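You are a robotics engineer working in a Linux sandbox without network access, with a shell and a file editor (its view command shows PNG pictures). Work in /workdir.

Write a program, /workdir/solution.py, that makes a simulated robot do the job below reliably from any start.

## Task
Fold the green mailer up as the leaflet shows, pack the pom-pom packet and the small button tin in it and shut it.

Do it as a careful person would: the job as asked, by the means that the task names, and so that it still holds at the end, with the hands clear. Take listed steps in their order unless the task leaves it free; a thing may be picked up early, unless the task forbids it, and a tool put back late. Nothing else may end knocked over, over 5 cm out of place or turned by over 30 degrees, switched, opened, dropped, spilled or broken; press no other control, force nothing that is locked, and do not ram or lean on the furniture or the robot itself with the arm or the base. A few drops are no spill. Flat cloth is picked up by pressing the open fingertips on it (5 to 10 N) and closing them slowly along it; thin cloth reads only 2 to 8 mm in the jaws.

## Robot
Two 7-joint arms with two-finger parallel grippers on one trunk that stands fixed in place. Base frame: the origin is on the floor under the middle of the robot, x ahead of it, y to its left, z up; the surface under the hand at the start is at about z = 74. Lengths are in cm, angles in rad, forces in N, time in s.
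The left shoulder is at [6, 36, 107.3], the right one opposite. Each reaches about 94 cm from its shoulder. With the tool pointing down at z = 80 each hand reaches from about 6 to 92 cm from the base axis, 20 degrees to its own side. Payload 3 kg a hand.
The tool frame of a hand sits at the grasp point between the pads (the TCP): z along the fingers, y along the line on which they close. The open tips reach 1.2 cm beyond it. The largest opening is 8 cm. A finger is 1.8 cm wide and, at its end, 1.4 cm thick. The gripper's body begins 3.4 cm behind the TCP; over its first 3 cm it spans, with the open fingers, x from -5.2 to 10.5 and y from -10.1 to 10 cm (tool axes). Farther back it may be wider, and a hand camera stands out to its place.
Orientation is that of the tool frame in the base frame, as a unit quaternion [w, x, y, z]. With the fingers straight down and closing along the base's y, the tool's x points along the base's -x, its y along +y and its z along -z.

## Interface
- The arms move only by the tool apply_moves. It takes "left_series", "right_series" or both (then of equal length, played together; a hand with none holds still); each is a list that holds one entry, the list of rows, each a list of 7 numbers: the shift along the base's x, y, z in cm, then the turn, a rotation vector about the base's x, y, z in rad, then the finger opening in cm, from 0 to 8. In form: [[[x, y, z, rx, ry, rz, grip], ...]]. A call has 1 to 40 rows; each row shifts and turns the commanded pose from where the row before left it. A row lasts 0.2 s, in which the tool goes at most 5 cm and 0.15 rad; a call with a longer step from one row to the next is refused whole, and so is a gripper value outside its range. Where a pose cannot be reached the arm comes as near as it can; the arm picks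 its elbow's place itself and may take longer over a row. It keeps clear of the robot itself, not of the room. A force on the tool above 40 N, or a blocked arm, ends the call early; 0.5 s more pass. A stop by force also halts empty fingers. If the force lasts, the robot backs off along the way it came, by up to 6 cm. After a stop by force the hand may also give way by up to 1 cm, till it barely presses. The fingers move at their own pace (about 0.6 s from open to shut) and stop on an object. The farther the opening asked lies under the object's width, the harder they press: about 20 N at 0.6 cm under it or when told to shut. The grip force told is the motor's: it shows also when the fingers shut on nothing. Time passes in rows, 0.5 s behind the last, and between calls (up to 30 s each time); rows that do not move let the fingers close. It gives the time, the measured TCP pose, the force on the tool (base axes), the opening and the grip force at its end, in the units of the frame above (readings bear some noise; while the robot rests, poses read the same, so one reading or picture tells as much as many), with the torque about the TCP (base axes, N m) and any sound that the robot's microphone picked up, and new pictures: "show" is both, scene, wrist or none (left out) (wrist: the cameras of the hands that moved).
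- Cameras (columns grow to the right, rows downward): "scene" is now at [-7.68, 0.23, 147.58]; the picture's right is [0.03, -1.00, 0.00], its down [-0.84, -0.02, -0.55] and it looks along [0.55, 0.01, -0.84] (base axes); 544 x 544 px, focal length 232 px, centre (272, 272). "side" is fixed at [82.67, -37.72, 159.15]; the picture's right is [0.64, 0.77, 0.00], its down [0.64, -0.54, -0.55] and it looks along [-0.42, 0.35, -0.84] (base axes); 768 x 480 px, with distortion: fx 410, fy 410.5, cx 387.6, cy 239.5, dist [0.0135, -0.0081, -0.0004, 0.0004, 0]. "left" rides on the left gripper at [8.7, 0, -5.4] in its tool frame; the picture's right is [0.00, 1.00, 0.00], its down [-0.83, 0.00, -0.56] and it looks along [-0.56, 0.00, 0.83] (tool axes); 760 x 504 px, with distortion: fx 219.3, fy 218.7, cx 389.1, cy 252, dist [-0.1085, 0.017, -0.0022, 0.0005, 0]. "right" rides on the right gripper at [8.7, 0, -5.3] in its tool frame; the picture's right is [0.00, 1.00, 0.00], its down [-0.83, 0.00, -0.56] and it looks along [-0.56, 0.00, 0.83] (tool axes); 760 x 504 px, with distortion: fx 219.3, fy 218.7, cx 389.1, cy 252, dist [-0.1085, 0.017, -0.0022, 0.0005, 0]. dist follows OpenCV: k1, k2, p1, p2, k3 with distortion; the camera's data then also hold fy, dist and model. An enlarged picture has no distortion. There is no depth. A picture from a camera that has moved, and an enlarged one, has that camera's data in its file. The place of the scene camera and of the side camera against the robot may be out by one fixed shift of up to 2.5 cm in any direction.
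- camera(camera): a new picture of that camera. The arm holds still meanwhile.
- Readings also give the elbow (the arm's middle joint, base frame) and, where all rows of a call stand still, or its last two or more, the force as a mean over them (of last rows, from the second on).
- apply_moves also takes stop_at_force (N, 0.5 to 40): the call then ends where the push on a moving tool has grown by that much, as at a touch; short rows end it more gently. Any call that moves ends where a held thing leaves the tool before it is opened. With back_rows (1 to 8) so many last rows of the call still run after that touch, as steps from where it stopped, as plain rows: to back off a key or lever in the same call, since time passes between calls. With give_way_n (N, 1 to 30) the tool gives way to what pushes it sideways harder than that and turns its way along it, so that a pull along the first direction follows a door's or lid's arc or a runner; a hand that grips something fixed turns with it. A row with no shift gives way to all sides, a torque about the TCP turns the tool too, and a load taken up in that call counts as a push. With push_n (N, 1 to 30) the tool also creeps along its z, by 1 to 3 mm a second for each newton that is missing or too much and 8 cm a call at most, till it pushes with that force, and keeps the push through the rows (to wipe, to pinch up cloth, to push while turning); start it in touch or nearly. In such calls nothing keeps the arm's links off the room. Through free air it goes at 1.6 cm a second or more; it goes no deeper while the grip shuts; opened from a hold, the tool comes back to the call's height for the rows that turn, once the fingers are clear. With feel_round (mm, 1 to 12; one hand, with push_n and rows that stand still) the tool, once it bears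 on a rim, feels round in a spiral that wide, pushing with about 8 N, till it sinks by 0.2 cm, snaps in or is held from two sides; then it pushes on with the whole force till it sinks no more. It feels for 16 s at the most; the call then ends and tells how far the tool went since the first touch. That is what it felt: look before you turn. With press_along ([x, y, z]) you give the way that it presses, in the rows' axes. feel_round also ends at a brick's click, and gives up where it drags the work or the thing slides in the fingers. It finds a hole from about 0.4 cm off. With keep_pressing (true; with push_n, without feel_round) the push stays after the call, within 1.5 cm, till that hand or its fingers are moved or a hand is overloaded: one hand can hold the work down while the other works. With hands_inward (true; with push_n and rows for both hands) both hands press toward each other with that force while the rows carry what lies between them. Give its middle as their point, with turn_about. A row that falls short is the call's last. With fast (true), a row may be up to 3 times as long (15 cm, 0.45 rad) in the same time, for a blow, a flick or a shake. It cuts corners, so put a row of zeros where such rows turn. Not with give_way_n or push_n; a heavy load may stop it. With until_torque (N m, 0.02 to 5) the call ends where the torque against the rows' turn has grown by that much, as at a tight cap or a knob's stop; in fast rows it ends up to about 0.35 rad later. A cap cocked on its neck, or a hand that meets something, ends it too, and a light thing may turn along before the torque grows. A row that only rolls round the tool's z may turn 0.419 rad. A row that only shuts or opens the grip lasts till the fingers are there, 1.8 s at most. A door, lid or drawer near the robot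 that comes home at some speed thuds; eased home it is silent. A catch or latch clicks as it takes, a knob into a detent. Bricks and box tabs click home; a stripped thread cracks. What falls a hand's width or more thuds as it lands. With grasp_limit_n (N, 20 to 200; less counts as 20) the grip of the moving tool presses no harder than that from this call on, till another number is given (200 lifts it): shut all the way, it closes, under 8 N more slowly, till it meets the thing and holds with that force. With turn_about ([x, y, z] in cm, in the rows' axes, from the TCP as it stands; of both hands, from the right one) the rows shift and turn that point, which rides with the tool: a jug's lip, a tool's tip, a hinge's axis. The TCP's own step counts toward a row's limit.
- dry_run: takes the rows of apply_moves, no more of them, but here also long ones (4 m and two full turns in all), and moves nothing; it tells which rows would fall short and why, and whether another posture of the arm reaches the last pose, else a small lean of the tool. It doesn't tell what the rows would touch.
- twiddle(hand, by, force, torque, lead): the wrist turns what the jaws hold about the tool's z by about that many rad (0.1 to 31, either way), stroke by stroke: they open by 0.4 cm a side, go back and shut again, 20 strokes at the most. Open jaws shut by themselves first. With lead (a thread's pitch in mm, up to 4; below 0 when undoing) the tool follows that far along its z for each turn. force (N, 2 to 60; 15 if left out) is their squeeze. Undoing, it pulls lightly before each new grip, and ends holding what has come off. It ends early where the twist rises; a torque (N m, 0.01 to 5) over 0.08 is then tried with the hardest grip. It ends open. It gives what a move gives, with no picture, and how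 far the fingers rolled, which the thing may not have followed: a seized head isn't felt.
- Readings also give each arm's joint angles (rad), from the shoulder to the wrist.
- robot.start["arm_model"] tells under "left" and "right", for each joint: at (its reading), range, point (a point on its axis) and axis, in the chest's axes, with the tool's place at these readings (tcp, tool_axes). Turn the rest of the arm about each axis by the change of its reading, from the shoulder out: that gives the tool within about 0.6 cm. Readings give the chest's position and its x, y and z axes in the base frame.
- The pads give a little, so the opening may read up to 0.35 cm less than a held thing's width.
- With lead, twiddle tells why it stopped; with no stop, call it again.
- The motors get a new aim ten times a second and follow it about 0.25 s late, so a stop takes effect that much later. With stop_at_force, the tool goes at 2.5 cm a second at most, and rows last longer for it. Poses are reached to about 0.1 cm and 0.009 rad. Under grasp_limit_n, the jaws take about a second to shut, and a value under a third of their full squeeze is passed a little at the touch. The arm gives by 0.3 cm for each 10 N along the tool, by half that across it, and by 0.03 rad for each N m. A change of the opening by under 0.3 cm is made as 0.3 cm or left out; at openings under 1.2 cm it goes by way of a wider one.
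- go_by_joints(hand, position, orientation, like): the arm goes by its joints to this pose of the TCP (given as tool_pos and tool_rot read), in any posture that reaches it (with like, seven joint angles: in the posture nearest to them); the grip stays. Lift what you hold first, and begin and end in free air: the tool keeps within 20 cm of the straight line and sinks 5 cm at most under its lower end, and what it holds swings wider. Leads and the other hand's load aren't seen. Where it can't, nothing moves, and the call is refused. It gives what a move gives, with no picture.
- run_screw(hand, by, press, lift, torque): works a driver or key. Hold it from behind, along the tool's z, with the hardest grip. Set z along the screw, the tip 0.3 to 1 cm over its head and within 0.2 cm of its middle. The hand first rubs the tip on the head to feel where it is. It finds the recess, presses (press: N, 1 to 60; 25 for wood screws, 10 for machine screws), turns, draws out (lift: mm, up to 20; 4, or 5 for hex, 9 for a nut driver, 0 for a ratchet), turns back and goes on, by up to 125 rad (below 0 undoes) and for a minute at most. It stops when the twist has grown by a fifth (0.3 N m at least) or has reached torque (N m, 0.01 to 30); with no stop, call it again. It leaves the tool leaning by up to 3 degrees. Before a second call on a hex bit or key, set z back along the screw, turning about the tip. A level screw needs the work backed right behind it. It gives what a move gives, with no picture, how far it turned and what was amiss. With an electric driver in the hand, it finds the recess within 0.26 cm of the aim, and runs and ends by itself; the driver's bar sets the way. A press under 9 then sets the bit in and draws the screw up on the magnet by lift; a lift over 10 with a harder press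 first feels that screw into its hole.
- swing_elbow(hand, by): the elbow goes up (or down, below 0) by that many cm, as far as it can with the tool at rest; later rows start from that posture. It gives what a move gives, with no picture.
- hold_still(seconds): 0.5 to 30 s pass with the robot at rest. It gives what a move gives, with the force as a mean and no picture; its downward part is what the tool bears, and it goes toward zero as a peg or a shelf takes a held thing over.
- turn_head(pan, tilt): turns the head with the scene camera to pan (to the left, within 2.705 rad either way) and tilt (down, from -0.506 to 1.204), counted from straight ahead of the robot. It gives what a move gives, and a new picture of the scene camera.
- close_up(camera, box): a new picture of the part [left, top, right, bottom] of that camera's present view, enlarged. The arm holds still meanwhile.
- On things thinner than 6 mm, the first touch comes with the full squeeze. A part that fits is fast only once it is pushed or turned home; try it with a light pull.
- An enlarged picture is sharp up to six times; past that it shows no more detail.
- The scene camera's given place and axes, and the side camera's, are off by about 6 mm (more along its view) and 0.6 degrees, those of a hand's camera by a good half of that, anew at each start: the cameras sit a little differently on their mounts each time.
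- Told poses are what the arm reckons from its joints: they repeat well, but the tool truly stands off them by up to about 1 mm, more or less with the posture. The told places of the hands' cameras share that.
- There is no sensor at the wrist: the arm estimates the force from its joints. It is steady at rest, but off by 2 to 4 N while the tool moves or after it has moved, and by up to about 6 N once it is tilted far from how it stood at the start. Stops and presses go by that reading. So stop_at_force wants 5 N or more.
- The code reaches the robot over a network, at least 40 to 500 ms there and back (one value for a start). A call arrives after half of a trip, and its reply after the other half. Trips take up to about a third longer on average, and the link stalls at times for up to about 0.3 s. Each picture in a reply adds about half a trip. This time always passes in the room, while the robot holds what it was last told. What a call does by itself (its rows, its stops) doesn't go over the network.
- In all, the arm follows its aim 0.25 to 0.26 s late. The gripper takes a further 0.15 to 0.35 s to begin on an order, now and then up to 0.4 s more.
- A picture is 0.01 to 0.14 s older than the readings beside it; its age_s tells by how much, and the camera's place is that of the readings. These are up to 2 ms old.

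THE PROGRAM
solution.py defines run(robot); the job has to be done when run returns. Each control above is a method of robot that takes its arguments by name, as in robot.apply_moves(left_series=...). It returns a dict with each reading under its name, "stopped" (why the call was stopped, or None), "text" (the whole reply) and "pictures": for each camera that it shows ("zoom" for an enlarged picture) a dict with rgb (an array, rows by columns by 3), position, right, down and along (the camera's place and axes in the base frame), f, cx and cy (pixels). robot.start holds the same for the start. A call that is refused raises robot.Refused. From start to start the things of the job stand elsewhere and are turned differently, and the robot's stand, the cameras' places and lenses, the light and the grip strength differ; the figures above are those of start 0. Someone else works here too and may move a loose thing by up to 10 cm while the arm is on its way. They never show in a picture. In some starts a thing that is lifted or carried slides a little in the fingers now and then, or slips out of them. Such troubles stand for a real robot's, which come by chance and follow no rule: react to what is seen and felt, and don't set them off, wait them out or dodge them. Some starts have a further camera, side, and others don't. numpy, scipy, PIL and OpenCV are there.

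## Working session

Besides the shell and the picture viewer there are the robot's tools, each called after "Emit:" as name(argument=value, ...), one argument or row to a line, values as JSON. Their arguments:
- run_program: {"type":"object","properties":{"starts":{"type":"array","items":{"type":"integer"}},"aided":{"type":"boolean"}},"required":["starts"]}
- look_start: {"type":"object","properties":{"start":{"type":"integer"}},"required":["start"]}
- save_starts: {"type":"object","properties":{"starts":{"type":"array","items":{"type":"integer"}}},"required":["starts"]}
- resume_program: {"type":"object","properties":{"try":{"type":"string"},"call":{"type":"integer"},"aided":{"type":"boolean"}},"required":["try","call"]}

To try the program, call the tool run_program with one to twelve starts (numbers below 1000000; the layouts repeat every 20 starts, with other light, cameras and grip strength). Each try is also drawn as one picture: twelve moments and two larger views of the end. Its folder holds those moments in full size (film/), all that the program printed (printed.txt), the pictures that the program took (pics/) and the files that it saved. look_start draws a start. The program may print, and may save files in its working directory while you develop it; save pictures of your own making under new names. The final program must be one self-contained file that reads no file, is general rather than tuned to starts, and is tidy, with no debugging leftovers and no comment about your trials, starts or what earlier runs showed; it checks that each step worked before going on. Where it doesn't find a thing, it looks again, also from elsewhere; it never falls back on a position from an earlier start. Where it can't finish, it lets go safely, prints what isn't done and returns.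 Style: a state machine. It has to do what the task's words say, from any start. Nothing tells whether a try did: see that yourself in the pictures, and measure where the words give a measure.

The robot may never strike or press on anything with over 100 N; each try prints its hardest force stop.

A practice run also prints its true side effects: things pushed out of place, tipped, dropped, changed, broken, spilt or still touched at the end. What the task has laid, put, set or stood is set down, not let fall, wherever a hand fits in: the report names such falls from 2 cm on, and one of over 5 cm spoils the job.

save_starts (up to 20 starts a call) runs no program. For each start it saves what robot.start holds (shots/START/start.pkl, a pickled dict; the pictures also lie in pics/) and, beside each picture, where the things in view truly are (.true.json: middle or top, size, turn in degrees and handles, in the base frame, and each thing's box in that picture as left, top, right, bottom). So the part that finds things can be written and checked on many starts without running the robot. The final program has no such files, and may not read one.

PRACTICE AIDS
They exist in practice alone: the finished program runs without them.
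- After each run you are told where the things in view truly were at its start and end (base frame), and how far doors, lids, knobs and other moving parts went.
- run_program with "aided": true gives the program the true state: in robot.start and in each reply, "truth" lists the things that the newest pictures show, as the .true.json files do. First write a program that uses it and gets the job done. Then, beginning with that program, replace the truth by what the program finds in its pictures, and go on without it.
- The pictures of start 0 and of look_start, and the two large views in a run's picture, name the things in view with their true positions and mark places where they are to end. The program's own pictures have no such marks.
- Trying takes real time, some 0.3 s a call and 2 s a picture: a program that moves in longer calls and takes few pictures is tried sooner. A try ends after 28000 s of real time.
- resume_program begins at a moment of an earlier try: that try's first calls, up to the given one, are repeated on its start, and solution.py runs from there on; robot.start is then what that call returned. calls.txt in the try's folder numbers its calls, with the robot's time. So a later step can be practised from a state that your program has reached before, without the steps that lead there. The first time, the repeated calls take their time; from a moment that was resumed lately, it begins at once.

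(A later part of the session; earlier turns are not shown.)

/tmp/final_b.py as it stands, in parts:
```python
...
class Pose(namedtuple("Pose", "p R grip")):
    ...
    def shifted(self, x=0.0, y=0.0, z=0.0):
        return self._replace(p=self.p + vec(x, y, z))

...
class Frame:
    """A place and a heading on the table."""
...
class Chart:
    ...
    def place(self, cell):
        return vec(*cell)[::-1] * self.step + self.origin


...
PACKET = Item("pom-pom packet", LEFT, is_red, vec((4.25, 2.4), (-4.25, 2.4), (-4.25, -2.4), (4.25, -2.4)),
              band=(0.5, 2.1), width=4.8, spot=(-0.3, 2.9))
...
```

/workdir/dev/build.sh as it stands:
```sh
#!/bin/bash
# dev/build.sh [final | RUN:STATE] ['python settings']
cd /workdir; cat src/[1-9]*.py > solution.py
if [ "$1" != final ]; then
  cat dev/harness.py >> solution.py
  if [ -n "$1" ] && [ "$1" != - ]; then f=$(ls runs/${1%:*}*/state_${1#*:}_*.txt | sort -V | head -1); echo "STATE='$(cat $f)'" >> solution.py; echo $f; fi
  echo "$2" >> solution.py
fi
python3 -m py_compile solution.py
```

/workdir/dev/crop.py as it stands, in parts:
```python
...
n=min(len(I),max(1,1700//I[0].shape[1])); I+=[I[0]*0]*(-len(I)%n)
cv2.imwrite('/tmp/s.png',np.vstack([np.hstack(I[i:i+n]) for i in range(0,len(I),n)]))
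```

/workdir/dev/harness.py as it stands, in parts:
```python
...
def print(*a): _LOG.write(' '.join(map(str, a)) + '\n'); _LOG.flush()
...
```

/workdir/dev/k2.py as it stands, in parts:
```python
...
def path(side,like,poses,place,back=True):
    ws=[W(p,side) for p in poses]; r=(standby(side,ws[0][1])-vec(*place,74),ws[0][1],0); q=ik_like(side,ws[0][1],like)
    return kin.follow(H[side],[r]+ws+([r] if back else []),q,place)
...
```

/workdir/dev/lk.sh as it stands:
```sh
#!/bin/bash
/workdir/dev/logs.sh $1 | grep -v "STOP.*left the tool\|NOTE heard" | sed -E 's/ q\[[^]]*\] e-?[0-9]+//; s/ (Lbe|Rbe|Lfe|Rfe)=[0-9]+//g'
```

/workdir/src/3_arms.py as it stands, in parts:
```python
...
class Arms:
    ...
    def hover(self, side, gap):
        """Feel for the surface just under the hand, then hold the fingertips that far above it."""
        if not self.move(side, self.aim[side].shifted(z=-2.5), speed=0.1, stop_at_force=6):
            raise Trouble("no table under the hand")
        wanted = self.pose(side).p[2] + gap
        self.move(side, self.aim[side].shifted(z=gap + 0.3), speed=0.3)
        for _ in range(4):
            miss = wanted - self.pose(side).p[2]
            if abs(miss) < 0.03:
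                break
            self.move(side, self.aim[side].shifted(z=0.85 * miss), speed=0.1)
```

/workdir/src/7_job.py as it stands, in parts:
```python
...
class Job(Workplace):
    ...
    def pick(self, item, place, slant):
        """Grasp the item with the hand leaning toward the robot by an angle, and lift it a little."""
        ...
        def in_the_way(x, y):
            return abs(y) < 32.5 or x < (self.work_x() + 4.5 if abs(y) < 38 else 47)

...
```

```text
truly, parts that move: green mailer left inner wall turns from 90 (shut) to 0 (open) degrees: 0 at the start, 0 to 106.8 on the way, 97.3 at the end; green mailer left wall top turns from 90 (shut) to 0 (open) degrees: 0 at the start, -0.2 to 99.6 on the way, 82 at the end; green mailer left outer wall turns from 90 (shut) to 0 (open) degrees: -0 at the start, -0.6 to 90.4 on the way, 89.6 at the end; green mailer left front ear turns from 90 (shut) to 0 (open) degrees: -0 at the start, -39.5 to 141 on the way, 89.5 at the end; green mailer left back ear turns from 90 (shut) to 0 (open) degrees: 0 at the start, -42.5 to 154.6 on the way, 89.5 at the end; green mailer right inner wall turns from 90 (shut) to 0 (open) degrees: 0 at the start, 0 to 114.4 on the way, 98.9 at the end; green mailer front wall turns from 90 (shut) to 0 (open) degrees: 0 at the start, 0 to 149.7 on the way, 89.3 at the end; green mailer right wall top turns from 90 (shut) to 0 (open) degrees: 0 at the start, -0.1 to 98.7 on the way, 80.4 at the end
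Trying to make room for the blank: the button tin isn't under the hand
The mailer is folded, packed and shut.

start 119: the program ran to its end; ended at 1255 s after 560 calls; force stops 0; side effects: none; picture: runs/092_start119/film.png
truly, at the start (base frame, cm): green mailer middle [63.3, 7.1, 74.1], turned 125.0 degrees; pom-pom packet middle [65.0, 31.4, 74.9], turned -134.0 degrees; green mailer inside top [63.0, 6.9, 74.3], turned 125.0 degrees; small button tin middle [57.2, -29.2, 74.9], turned 42.0 degrees; green mailer left lid wing middle [54.9, -11.4, 74.1], turned to 0.0 degrees (shut 90.0, open 0.0); green mailer tuck flap middle [42.1, -7.4, 74.1], turned to -0.0 degrees (shut 90.0, open 0.0); green mailer lid middle [49.0, -2.8, 74.1], turned to -0.0 degrees (shut 90.0, open 0.0); green mailer left back ear middle [62.7, -7.2, 74.1], turned to 0.0 degrees (shut 90.0, open 0.0); green mailer back wall middle [56.1, 2.1, 74.1], turned to -0.0 degrees (shut 90.0, open 0.0); green mailer right lid wing middle [43.0, 5.9, 74.1], turned to 0.0 degrees (shut 90.0, open 0.0); green mailer right inner wall middle [52.3, 23.1, 74.1], turned to 0.0 degrees (shut 90.0, open 0.0); green mailer left outer wall middle [70.4, -3.1, 74.1], turned to -0.0 degrees (shut 90.0, open 0.0); green mailer right wall top middle [54.2, 20.3, 74.1], turned to 0.0 degrees (shut 90.0, open 0.0); green mailer left wall top middle [72.4, -6.0, 74.1], turned to 0.0 degrees (shut 90.0, open 0.0); green mailer right outer wall middle [56.2, 17.4, 74.1], turned to -0.0 degrees (shut 90.0, open 0.0); green mailer right back ear middle [49.7, 11.7, 74.1], turned to 0.0 degrees (shut 90.0, open 0.0)
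truly, at the end (base frame, cm): green mailer middle [52.5, 0.2, 74.1], turned -91.0 degrees; pom-pom packet middle [52.6, 3.2, 75.2], turned 179.0 degrees; green mailer inside top [52.9, 0.2, 74.3], turned -91.0 degrees; small button tin middle [52.4, -2.7, 75.2], turned 40.0 degrees; green mailer left wall top middle [52.6, 9.3, 80.5], turned to 81.3 degrees (shut 90.0, open 0.0); green mailer right wall top middle [52.3, -8.8, 80.5], turned to 82.2 degrees (shut 90.0, open 0.0); green mailer left front ear middle [49.4, 9.3, 77.2], turned to 89.5 degrees (shut 90.0, open 0.0); green mailer left outer wall middle [52.6, 9.6, 77.3], turned to 89.6 degrees (shut 90.0, open 0.0); green mailer right outer wall middle [52.3, -9.1, 77.3], turned to 89.6 degrees (shut 90.0, open 0.0); green mailer right front ear middle [49.2, -8.7, 77.2], turned to 89.5 degrees (shut 90.0, open 0.0); green mailer left inner wall middle [52.6, 8.9, 77.5], turned to 98.0 degrees (shut 90.0, open 0.0); green mailer left lid wing middle [52.7, 8.4, 77.9], turned to 91.3 degrees (shut 90.0, open 0.0); green mailer right inner wall middle [52.3, -8.4, 77.4], turned to 97.1 degrees (shut 90.0, open 0.0); green mailer right lid wing middle [52.5, -7.9, 77.9], turned to 91.8 degrees (shut 90.0, open 0.0); green mailer left back ear middle [55.7, 9.2, 77.1], turned to 89.5 degrees (shut 90.0, open 0.0); green mailer right back ear middle [55.4, -8.8, 77.1], turned to 89.5 degrees (shut 90.0, open 0.0)
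truly, parts that move: green mailer left lid wing turns from 90 (shut) to 0 (open) degrees: 0 at the start, -2.2 to 155.8 on the way, 91.3 at the end; green mailer tuck flap turns from 90 (shut) to 0 (open) degrees: -0 at the start, -0 to 115.4 on the way, 88.1 at the end; green mailer lid turns from 90 (shut) to 0 (open) degrees: -0 at the start, -39.5 to 91.5 on the way, 91.5 at the end; green mailer left back ear turns from 90 (shut) to 0 (open) degrees: 0 at the start, -40.2 to 156.5 on the way, 89.5 at the end; green mailer back wall turns from 90 (shut) to 0 (open) degrees: -0 at the start, -0 to 151.4 on the way, 90.9 at the end; green mailer right lid wing turns from 90 (shut) to 0 (open) degrees: 0 at the start, -0.3 to 156.8 on the way, 91.8 at the end; green mailer right inner wall turns from 90 (shut) to 0 (open) degrees: 0 at the start, 0 to 110.2 on the way, 97.1 at the end; green mailer left outer wall turns from 90 (shut) to 0 (open) degrees: -0 at the start, -0.7 to 90.4 on the way, 89.6 at the end
The mailer is folded, packed and shut.
```

```bash
cd /workdir; grep -h -A1 'STOP' runs/083_start64/log.txt | head; for s in 113 118; do ls runs/092_start$s/pics/*right.png | head -9 | xargs -n1 basename | tr '\n' ' '; echo; done; python3 - <<'EOF'
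import cv2,glob,numpy as np
def row(fs): 
    out=[]
    for f in fs:
        a=cv2.imread(f); a=cv2.resize(a,(int(a.shape[1]*280/a.shape[0]),280)); cv2.putText(a,f.split('/')[1][-3:]+' '+f.split('/')[-1][:-4],(4,16),0,0.5,(0,0,255),2); out.append(a)
    r=np.hstack(out); return np.pad(r,((0,0),(0,max(0,1900-r.shape[1])),(0,0)))[:,:1900]
for s in (113,118):
    print(s,[f.split('/')[-1][:-4] for f in sorted(glob.glob(f'runs/092_start{s}/pics/*.png'))][4:34])
EOF
dev/build.sh - 'VERBOSE=True;UNTIL=2'
```

```text
  #114 STOP stopped in row 8 (left hand): the force on the tool passed its limit at 40 N (the readings are from after the  push:1384 hover:627 move:557
2 [52] square the blank to the ta t=280 F4 e35 m24r4 (52.4,-3.0,3.7) err(0.1,-0.1,-0.3)  
--
  #348 STOP stopped in row 3 (right hand): the held thing left the tool; the commanded pose is now the measured one
  #368 NOTE heard: click, click
--
  #403 STOP stopped in row 3 (left hand): the held thing left the tool; the commanded pose is now the measured one
  #406 STOP stopped in row 2 (left hand): the held thing left the tool; the commanded pose is now the measured one
  #411 NOTE heard: click, click
000_right.png 046_right.png 049_right.png 125_right.png 128_right.png 162_right.png 165_right.png 497_right.png 500_right.png 
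000_right.png 024_right.png 027_right.png 041_right.png 044_right.png 440_right.png 443_right.png 451_right.png 459_right.png 
113 ['002_scene', '005_left', '009_left', '013_left', '015_zoom', '017_zoom', '022_left', '025_left', '039_zoom', '040_zoom', '046_right', '049_right', '063_zoom', '064_zoom', '079_zoom', '097_zoom', '098_zoom', '103_left', '106_left', '119_zoom', '120_zoom', '125_right', '128_right', '135_zoom', '136_zoom', '141_left', '144_left', '156_zoom', '157_zoom', '162_right']
118 ['002_scene', '005_left', '009_left', '013_left', '015_zoom', '017_zoom', '018_zoom', '024_right', '027_right', '034_zoom', '035_zoom', '036_zoom', '041_right', '044_right', '058_zoom', '059_zoom', '076_zoom', '093_zoom', '106_zoom', '107_zoom', '108_zoom', '115_zoom', '136_zoom', '141_zoom', '147_zoom', '155_zoom', '163_zoom', '179_zoom', '183_zoom', '193_zoom']
```

Emit:
run_program(
  starts=[110],
  aided=true,
)

```text
start 110: the program ran to its end; ended at 193 s after 116 calls; force stops 0; side effects: none; picture: runs/093_start110/film.png
truly, at the start (base frame, cm): green mailer middle [47.2, 4.4, 74.1], turned 148.0 degrees; pom-pom packet middle [38.6, 41.7, 74.9], turned -117.0 degrees; green mailer inside top [47.0, 4.1, 74.3], turned 148.0 degrees; small button tin middle [56.1, -21.8, 74.9], turned 111.0 degrees; green mailer left lid wing middle [46.8, -16.0, 74.1], turned to 0.0 degrees (shut 90.0, open 0.0); green mailer left back ear middle [52.3, -9.1, 74.1], turned to 0.0 degrees (shut 90.0, open 0.0); green mailer front wall middle [51.8, 11.8, 74.1], turned to 0.0 degrees (shut 90.0, open 0.0); green mailer left inner wall middle [63.6, -5.9, 74.1], turned to 0.0 degrees (shut 90.0, open 0.0); green mailer right front ear middle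 [42.1, 17.8, 74.1], turned to -0.0 degrees (shut 90.0, open 0.0); green mailer left wall top middle [60.7, -4.1, 74.1], turned to 0.0 degrees (shut 90.0, open 0.0); green mailer left outer wall middle [57.8, -2.3, 74.1], turned to -0.0 degrees (shut 90.0, open 0.0); green mailer lid middle [37.9, -10.4, 74.1], turned to -0.0 degrees (shut 90.0, open 0.0); green mailer left front ear middle [61.5, 5.6, 74.1], turned to -0.0 degrees (shut 90.0, open 0.0); end board middle [50.5, 55.3, 79.1], turned -90.0 degrees; green mailer back wall middle [42.5, -3.1, 74.1], turned to -0.0 degrees (shut 90.0, open 0.0); green mailer tuck flap middle [33.5, -17.4, 74.1], turned to -0.0 degrees (shut 90.0, open 0.0)
truly, at the end (base frame, cm): green mailer middle [36.8, -2.4, 74.2], turned -96.0 degrees; pom-pom packet middle [57.2, 33.3, 74.9], turned -125.0 degrees; green mailer inside top [37.2, -2.5, 74.3], turned -96.0 degrees; small button tin middle [57.0, -33.5, 74.9], turned 112.0 degrees; green mailer right back ear middle [44.2, -14.7, 74.2], turned to 0.0 degrees (shut 90.0, open 0.0); green mailer right lid wing middle [53.1, -14.7, 74.2], turned to 0.0 degrees (shut 90.0, open 0.0); green mailer left inner wall middle [38.7, 16.9, 74.2], turned to -0.0 degrees (shut 90.0, open 0.0); green mailer right inner wall middle [34.8, -21.8, 74.2], turned to -0.0 degrees (shut 90.0, open 0.0); green mailer right wall top middle [35.2, -18.4, 74.2], turned to -0.1 degrees (shut 90.0, open 0.0); green mailer left wall top middle [38.3, 13.5, 74.2], turned to -0.0 degrees (shut 90.0, open 0.0); green mailer right outer wall middle [35.5, -14.9, 74.2], turned to 0.0 degrees (shut 90.0, open 0.0); green mailer left back ear middle [46.5, 8.1, 74.2], turned to 0.0 degrees (shut 90.0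, open 0.0); green mailer left outer wall middle [38.0, 10.0, 74.2], turned to 0.0 degrees (shut 90.0, open 0.0); green mailer left lid wing middle [55.2, 6.3, 74.2], turned to 0.0 degrees (shut 90.0, open 0.0); green mailer lid middle [54.1, -4.2, 74.1], turned to 0.0 degrees (shut 90.0, open 0.0); green mailer back wall middle [45.5, -3.3, 74.2], turned to -0.0 degrees (shut 90.0, open 0.0)
truly, parts that move: green mailer left lid wing turns from 90 (shut) to 0 (open) degrees: 0 at the start, 0 to 0 on the way, 0 at the end; green mailer left back ear turns from 90 (shut) to 0 (open) degrees: 0 at the start, 0 to 0 on the way, 0 at the end; green mailer front wall turns from 90 (shut) to 0 (open) degrees: 0 at the start, -0.1 to 0 on the way, -0 at the end; green mailer left inner wall turns from 90 (shut) to 0 (open) degrees: 0 at the start, 0 to 0.1 on the way, -0 at the end; green mailer right front ear turns from 90 (shut) to 0 (open) degrees: -0 at the start, -0 to -0 on the way, 0 at the end; green mailer left wall top turns from 90 (shut) to 0 (open) degrees: 0 at the start, -0.1 to 0 on the way, -0 at the end; green mailer left outer wall turns from 90 (shut) to 0 (open) degrees: -0 at the start, -0 to -0 on the way, 0 at the end; green mailer lid turns from 90 (shut) to 0 (open) degrees: -0 at the start, -0 to -0 on the way, 0 at the end
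```

```bash
cd /workdir && grep -B5 -A4 'STOP' $(ls -d runs/* | tail -1)/log.txt | cut -c1-170 | head -50;  grep -c . $(ls -d runs/* | tail -1)/log.txt
```

```text
100
```

```bash
cd /workdir && python3 - <<'EOF'
import cv2,glob,numpy as np
def row(s,ns): 
    out=[]
    for n in ns:
        f=f'runs/092_start{s}/pics/{n}.png'
        a=cv2.imread(f); a=cv2.resize(a,(int(a.shape[1]*300/a.shape[0]),300)); cv2.putText(a,f'{s} {n}',(4,16),0,0.5,(0,0,255),2); out.append(a)
    return np.hstack(out)
cv2.imwrite('/tmp/s.png',np.vstack([row(113,['120_zoom','125_right','128_right','157_zoom']),row(118,['018_zoom','024_right','027_right','036_zoom'])]))
EOF
python3 - <<'EOF'
import sys
sys.path.insert(0,'/workdir/dev'); from sub import sub
sub(3,'self.aim[side].shifted(z=-2.5), speed=0.1, stop_at_force=6','self.aim[side].shifted(z=-2), speed=0.05, stop_at_force=6')
EOF
ls runs/083_start61/state_16*
```

```text
runs/083_start61/state_16_380.txt
```

View /tmp/s.png

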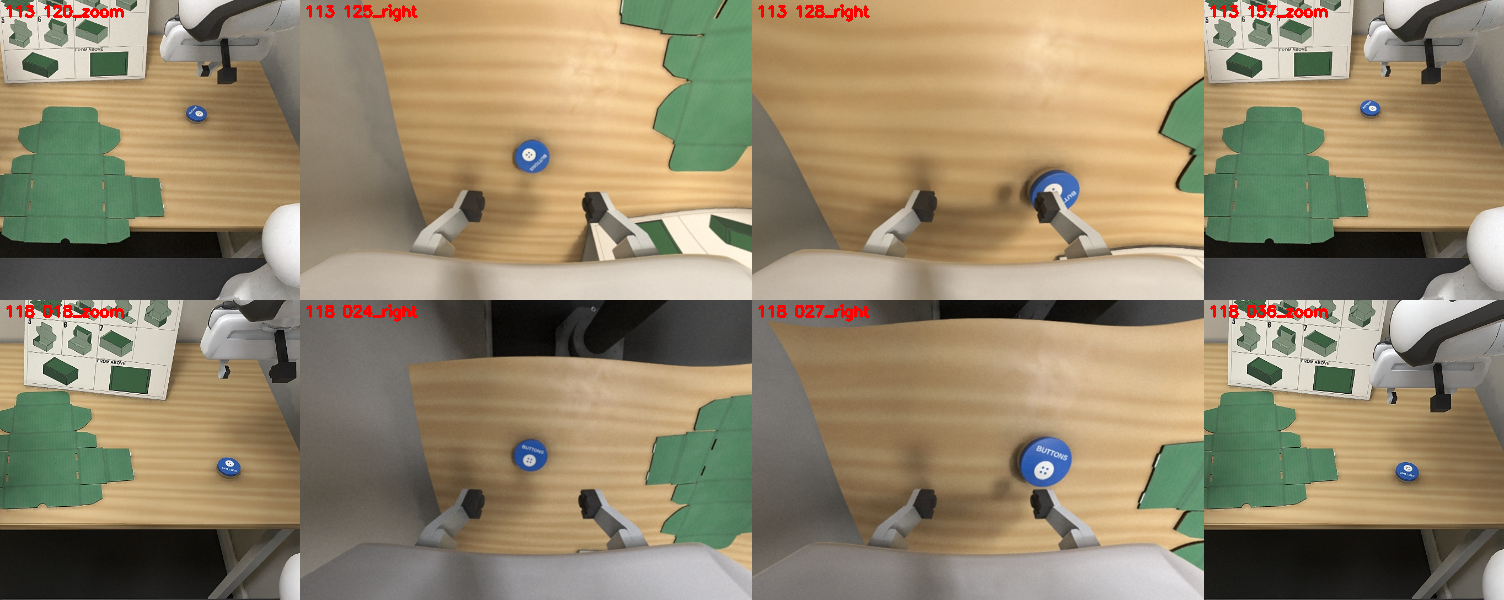

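```bash
cd /workdir && python3 - <<'EOF'
import sys
sys.path.insert(0,'/workdir/dev'); from sub import sub
sub(7,'''        if in_the_way(place.x, place.y) and free:
            spot = Frame(min(free, key=lambda x: abs(x - place.x)), y, self.table.z, 55 if item is PACKET else 0)
            self.pick(item, place, -18)
''','''        x = min(free, key=lambda x: abs(x - place.x), default=None)
        if in_the_way(place.x, place.y) and free and np.hypot(x - place.x, y - place.y) > 1.5:
            spot = Frame(x, y, self.table.z, 55 if item is PACKET else 0)
            self.pick(item, place, -18)
''')
EOF
dev/build.sh 083_start61:16 'LOOKS=False
def AFTER(job):
    def ang(): 
        job.look(); T=job.robot.fresh; return {k:(T["green mailer "+n]["now"],T["green mailer "+n]["centre"][2]) for n,k in _SH.items() if "green mailer "+n in T and k in ("Lt","Rt","Li","Ri","Lo","Ro")}
    job.let_go_all(); print(ang(), _cmp(job))
    for side,y,N,dwell in ((LEFT,8.75,15,0),(LEFT,8.75,15,5),(RIGHT,9.0,15,0),(RIGHT,8.6,22,0),(LEFT,8.6,22,12)):
        job.rest(side,0)
        at=lambda z: tip_at((-1,y,z),lean(180,10,180),0)
        job.move(side,at(14).shifted(-2),at(8.5))
        job.arms.press(side,job.mailer.pose(side,at(6.7)),N)
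        if dwell: job.arms.wait(dwell)
        print(side,y,N,dwell,job.arms.force(side),job.mailer.local(job.arms.pose(side).p),"clicks",job.arms.clicks)
        job.move(side,at(8),at(14).shifted(-2)); job.rest(side); print(ang()); job.arms.wait(20); print(ang(),_cmp(job))
    raise SystemExit
'
```

```text
runs/083_start61/state_16_380.txt
```

Emit:
resume_program(
  try="083_start61",
  call=380,
  aided=true,
)

```text
start 61: the program ran to its end; ended at 978 s after 65 calls; force stops 0; side effects: none; picture: runs/094_start61/film.png
truly, at the start (base frame, cm): green mailer middle [39.3, 3.2, 74.1], turned -61.0 degrees; pom-pom packet middle [45.2, 46.1, 74.9], turned -170.0 degrees; green mailer inside top [39.7, 3.4, 74.3], turned -61.0 degrees; small button tin middle [37.2, -24.9, 74.9], turned 80.0 degrees; green mailer left lid wing middle [49.5, 20.9, 74.1], turned to 0.0 degrees (shut 90.0, open 0.0); green mailer right inner wall middle [48.8, -13.7, 74.1], turned to 0.0 degrees (shut 90.0, open 0.0); green mailer right wall top middle [47.2, -10.7, 74.1], turned to 0.0 degrees (shut 90.0, open 0.0); green mailer right outer wall middle [45.5, -7.7, 74.1], turned to -0.0 degrees (shut 90.0, open 0.0); green mailer tuck flap middle [61.8, 15.8, 74.1], turned to -0.0 degrees (shut 90.0, open 0.0); green mailer right front ear middle [37.4, -11.0, 74.1], turned to -0.0 degrees (shut 90.0, open 0.0); green mailer right back ear middle [52.5, -2.6, 74.1], turned to 0.0 degrees (shut 90.0, open 0.0); green mailer lid middle [54.6, 11.7, 74.1], turned to -0.0 degrees (shut 90.0, open 0.0); green mailer left back ear middle [41.3, 17.5, 74.1], turned to 0.0 degrees (shut 90.0, open 0.0); green mailer back wall middle [47.0, 7.5,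 74.1], turned to -0.0 degrees (shut 90.0, open 0.0); green mailer right lid wing middle [59.7, 2.6, 74.1], turned to 0.0 degrees (shut 90.0, open 0.0); green mailer front wall middle [31.7, -1.1, 74.1], turned to 0.0 degrees (shut 90.0, open 0.0)
truly, at the end (base frame, cm): green mailer middle [52.6, -0.1, 74.1], turned -88.0 degrees; pom-pom packet middle [57.1, 33.3, 74.9], turned -125.0 degrees; green mailer inside top [53.0, -0.1, 74.3], turned -88.0 degrees; small button tin middle [56.8, -33.5, 74.9], turned 68.0 degrees; green mailer left lid wing middle [58.1, 10.6, 86.0], turned to -1.2 degrees (shut 90.0, open 0.0); green mailer right lid wing middle [58.7, -10.5, 86.0], turned to -0.0 degrees (shut 90.0, open 0.0); green mailer left wall top middle [52.4, 8.9, 80.5], turned to 88.0 degrees (shut 90.0, open 0.0); green mailer right wall top middle [52.9, -9.1, 80.4], turned to 93.1 degrees (shut 90.0, open 0.0); green mailer right front ear middle [49.8, -9.2, 77.2], turned to 89.5 degrees (shut 90.0, open 0.0); green mailer right outer wall middle [52.9, -9.4, 77.3], turned to 89.6 degrees (shut 90.0, open 0.0); green mailer left outer wall middle [52.4, 9.3, 77.3], turned to 89.6 degrees (shut 90.0, open 0.0); green mailer left front ear middle [49.2, 8.8, 77.2], turned to 89.5 degrees (shut 90.0, open 0.0); green mailer left inner wall middle [52.4, 8.6, 77.4], turned to 92.1 degrees (shut 90.0, open 0.0); green mailer right inner wall middle [52.9, -8.7, 77.3], turned to 86.2 degrees (shut 90.0, open 0.0); green mailer left back ear middle [55.6, 9.0, 77.2], turned to 89.5 degrees (shut 90.0, open 0.0); green mailer right back ear middle [56.1, -9.0, 77.2], turned to 89.5 degrees (shut 90.0, open 0.0)
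truly, parts that move: green mailer left lid wing turns from 90 (shut) to 0 (open) degrees: 0 at the start, -2.2 to 1.1 on the way, -1.2 at the end; green mailer right inner wall turns from 90 (shut) to 0 (open) degrees: 0 at the start, 0 to 107.4 on the way, 86.2 at the end; green mailer right wall top turns from 90 (shut) to 0 (open) degrees: 0 at the start, -0.2 to 99.3 on the way, 93.1 at the end; green mailer right outer wall turns from 90 (shut) to 0 (open) degrees: -0 at the start, -0 to 90.4 on the way, 89.6 at the end; green mailer tuck flap turns from 90 (shut) to 0 (open) degrees: -0 at the start, -0 to 4.8 on the way, 1.2 at the end; green mailer right front ear turns from 90 (shut) to 0 (open) degrees: -0 at the start, -40.5 to 139.4 on the way, 89.5 at the end; green mailer right back ear turns from 90 (shut) to 0 (open) degrees: 0 at the start, -43.9 to 159.7 on the way, 89.5 at the end; green mailer lid turns from 90 (shut) to 0 (open) degrees: -0 at the start, -1.8 to 9 on the way, 0.3 at the end
```

```bash
cd /workdir && cat $(ls -d runs/* | tail -1)/log.txt | cut -c1-200
```

```text
{'Lo': (89.6, 77.3), 'Ro': (89.6, 77.3), 'Lt': (79.8, 80.5), 'Rt': (80.7, 80.5), 'Li': (99.4, 77.5), 'Ri': (98.6, 77.5)} (52.9,-0.1,1.8) err(0.1,-0.1,-0.2)
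1 8.75 15 0 [ 0.1 -0.9 14.3] [-1.18  8.72  7.97] clicks 0
{'Lo': (89.6, 77.3), 'Ro': (89.6, 77.3), 'Lt': (84.7, 80.5), 'Rt': (80.7, 80.5), 'Li': (94.6, 77.4), 'Ri': (98.6, 77.5)}
{'Lo': (89.6, 77.3), 'Ro': (89.6, 77.3), 'Lt': (84.7, 80.5), 'Rt': (80.7, 80.5), 'Li': (94.6, 77.4), 'Ri': (98.6, 77.5)} (52.9,-0.1,1.9) err(0.1,-0.1,-0.1)
1 8.75 15 5 [-0.2 -0.6 15.3] [-1.19  8.66  7.95] clicks 0
{'Lo': (89.6, 77.3), 'Ro': (89.6, 77.3), 'Lt': (87.7, 80.5), 'Rt': (80.7, 80.5), 'Li': (92.4, 77.4), 'Ri': (98.5, 77.5)}
{'Lo': (89.6, 77.3), 'Ro': (89.6, 77.3), 'Lt': (87.7, 80.5), 'Rt': (80.7, 80.5), 'Li': (92.4, 77.4), 'Ri': (98.5, 77.5)} (52.9,-0.1,1.9) err(0.1,-0.1,-0.1)
-1 9.0 15 0 [ 1.5 -0.9 14.1] [-1.13 -8.86  8.03] clicks 0
{'Lo': (89.6, 77.3), 'Ro': (89.6, 77.3), 'Lt': (86.9, 80.5), 'Rt': (83.0, 80.5), 'Li': (92.4, 77.4), 'Ri': (96.3, 77.4)}
{'Lo': (89.6, 77.3), 'Ro': (89.6, 77.3), 'Lt': (86.9, 80.5), 'Rt': (83.0, 80.5), 'Li': (92.4, 77.4), 'Ri': (96.3, 77.4)} (52.9,-0.2,1.9) err(0.1,-0.1,-0.1)
-1 8.6 22 0 [ 0.1  0.  22.8] [-1.18 -8.42  7.91] clicks 0
{'Lo': (89.6, 77.3), 'Ro': (89.6, 77.3), 'Lt': (86.9, 80.5), 'Rt': (93.1, 80.4), 'Li': (92.4, 77.4), 'Ri': (86.2, 77.3)}
{'Lo': (89.6, 77.3), 'Ro': (89.6, 77.3), 'Lt': (86.9, 80.5), 'Rt': (93.1, 80.4), 'Li': (92.4, 77.4), 'Ri': (86.2, 77.3)} (52.9,-0.2,1.8) err(0.2,-0.0,-0.2)
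1 8.6 22 12 [-0.8 -1.2 19.9] [-1.19  8.39  7.8 ] clicks 0
{'Lo': (89.6, 77.3), 'Ro': (89.6, 77.3), 'Lt': (88.0, 80.5), 'Rt': (93.1, 80.4), 'Li': (92.1, 77.4), 'Ri': (86.2, 77.3)}
{'Lo': (89.6, 77.3), 'Ro': (89.6, 77.3), 'Lt': (88.0, 80.5), 'Rt': (93.1, 80.4), 'Li': (92.1, 77.4), 'Ri': (86.2, 77.3)} (52.8,-0.2,1.8) err(0.2,-0.1,-0.2)
```

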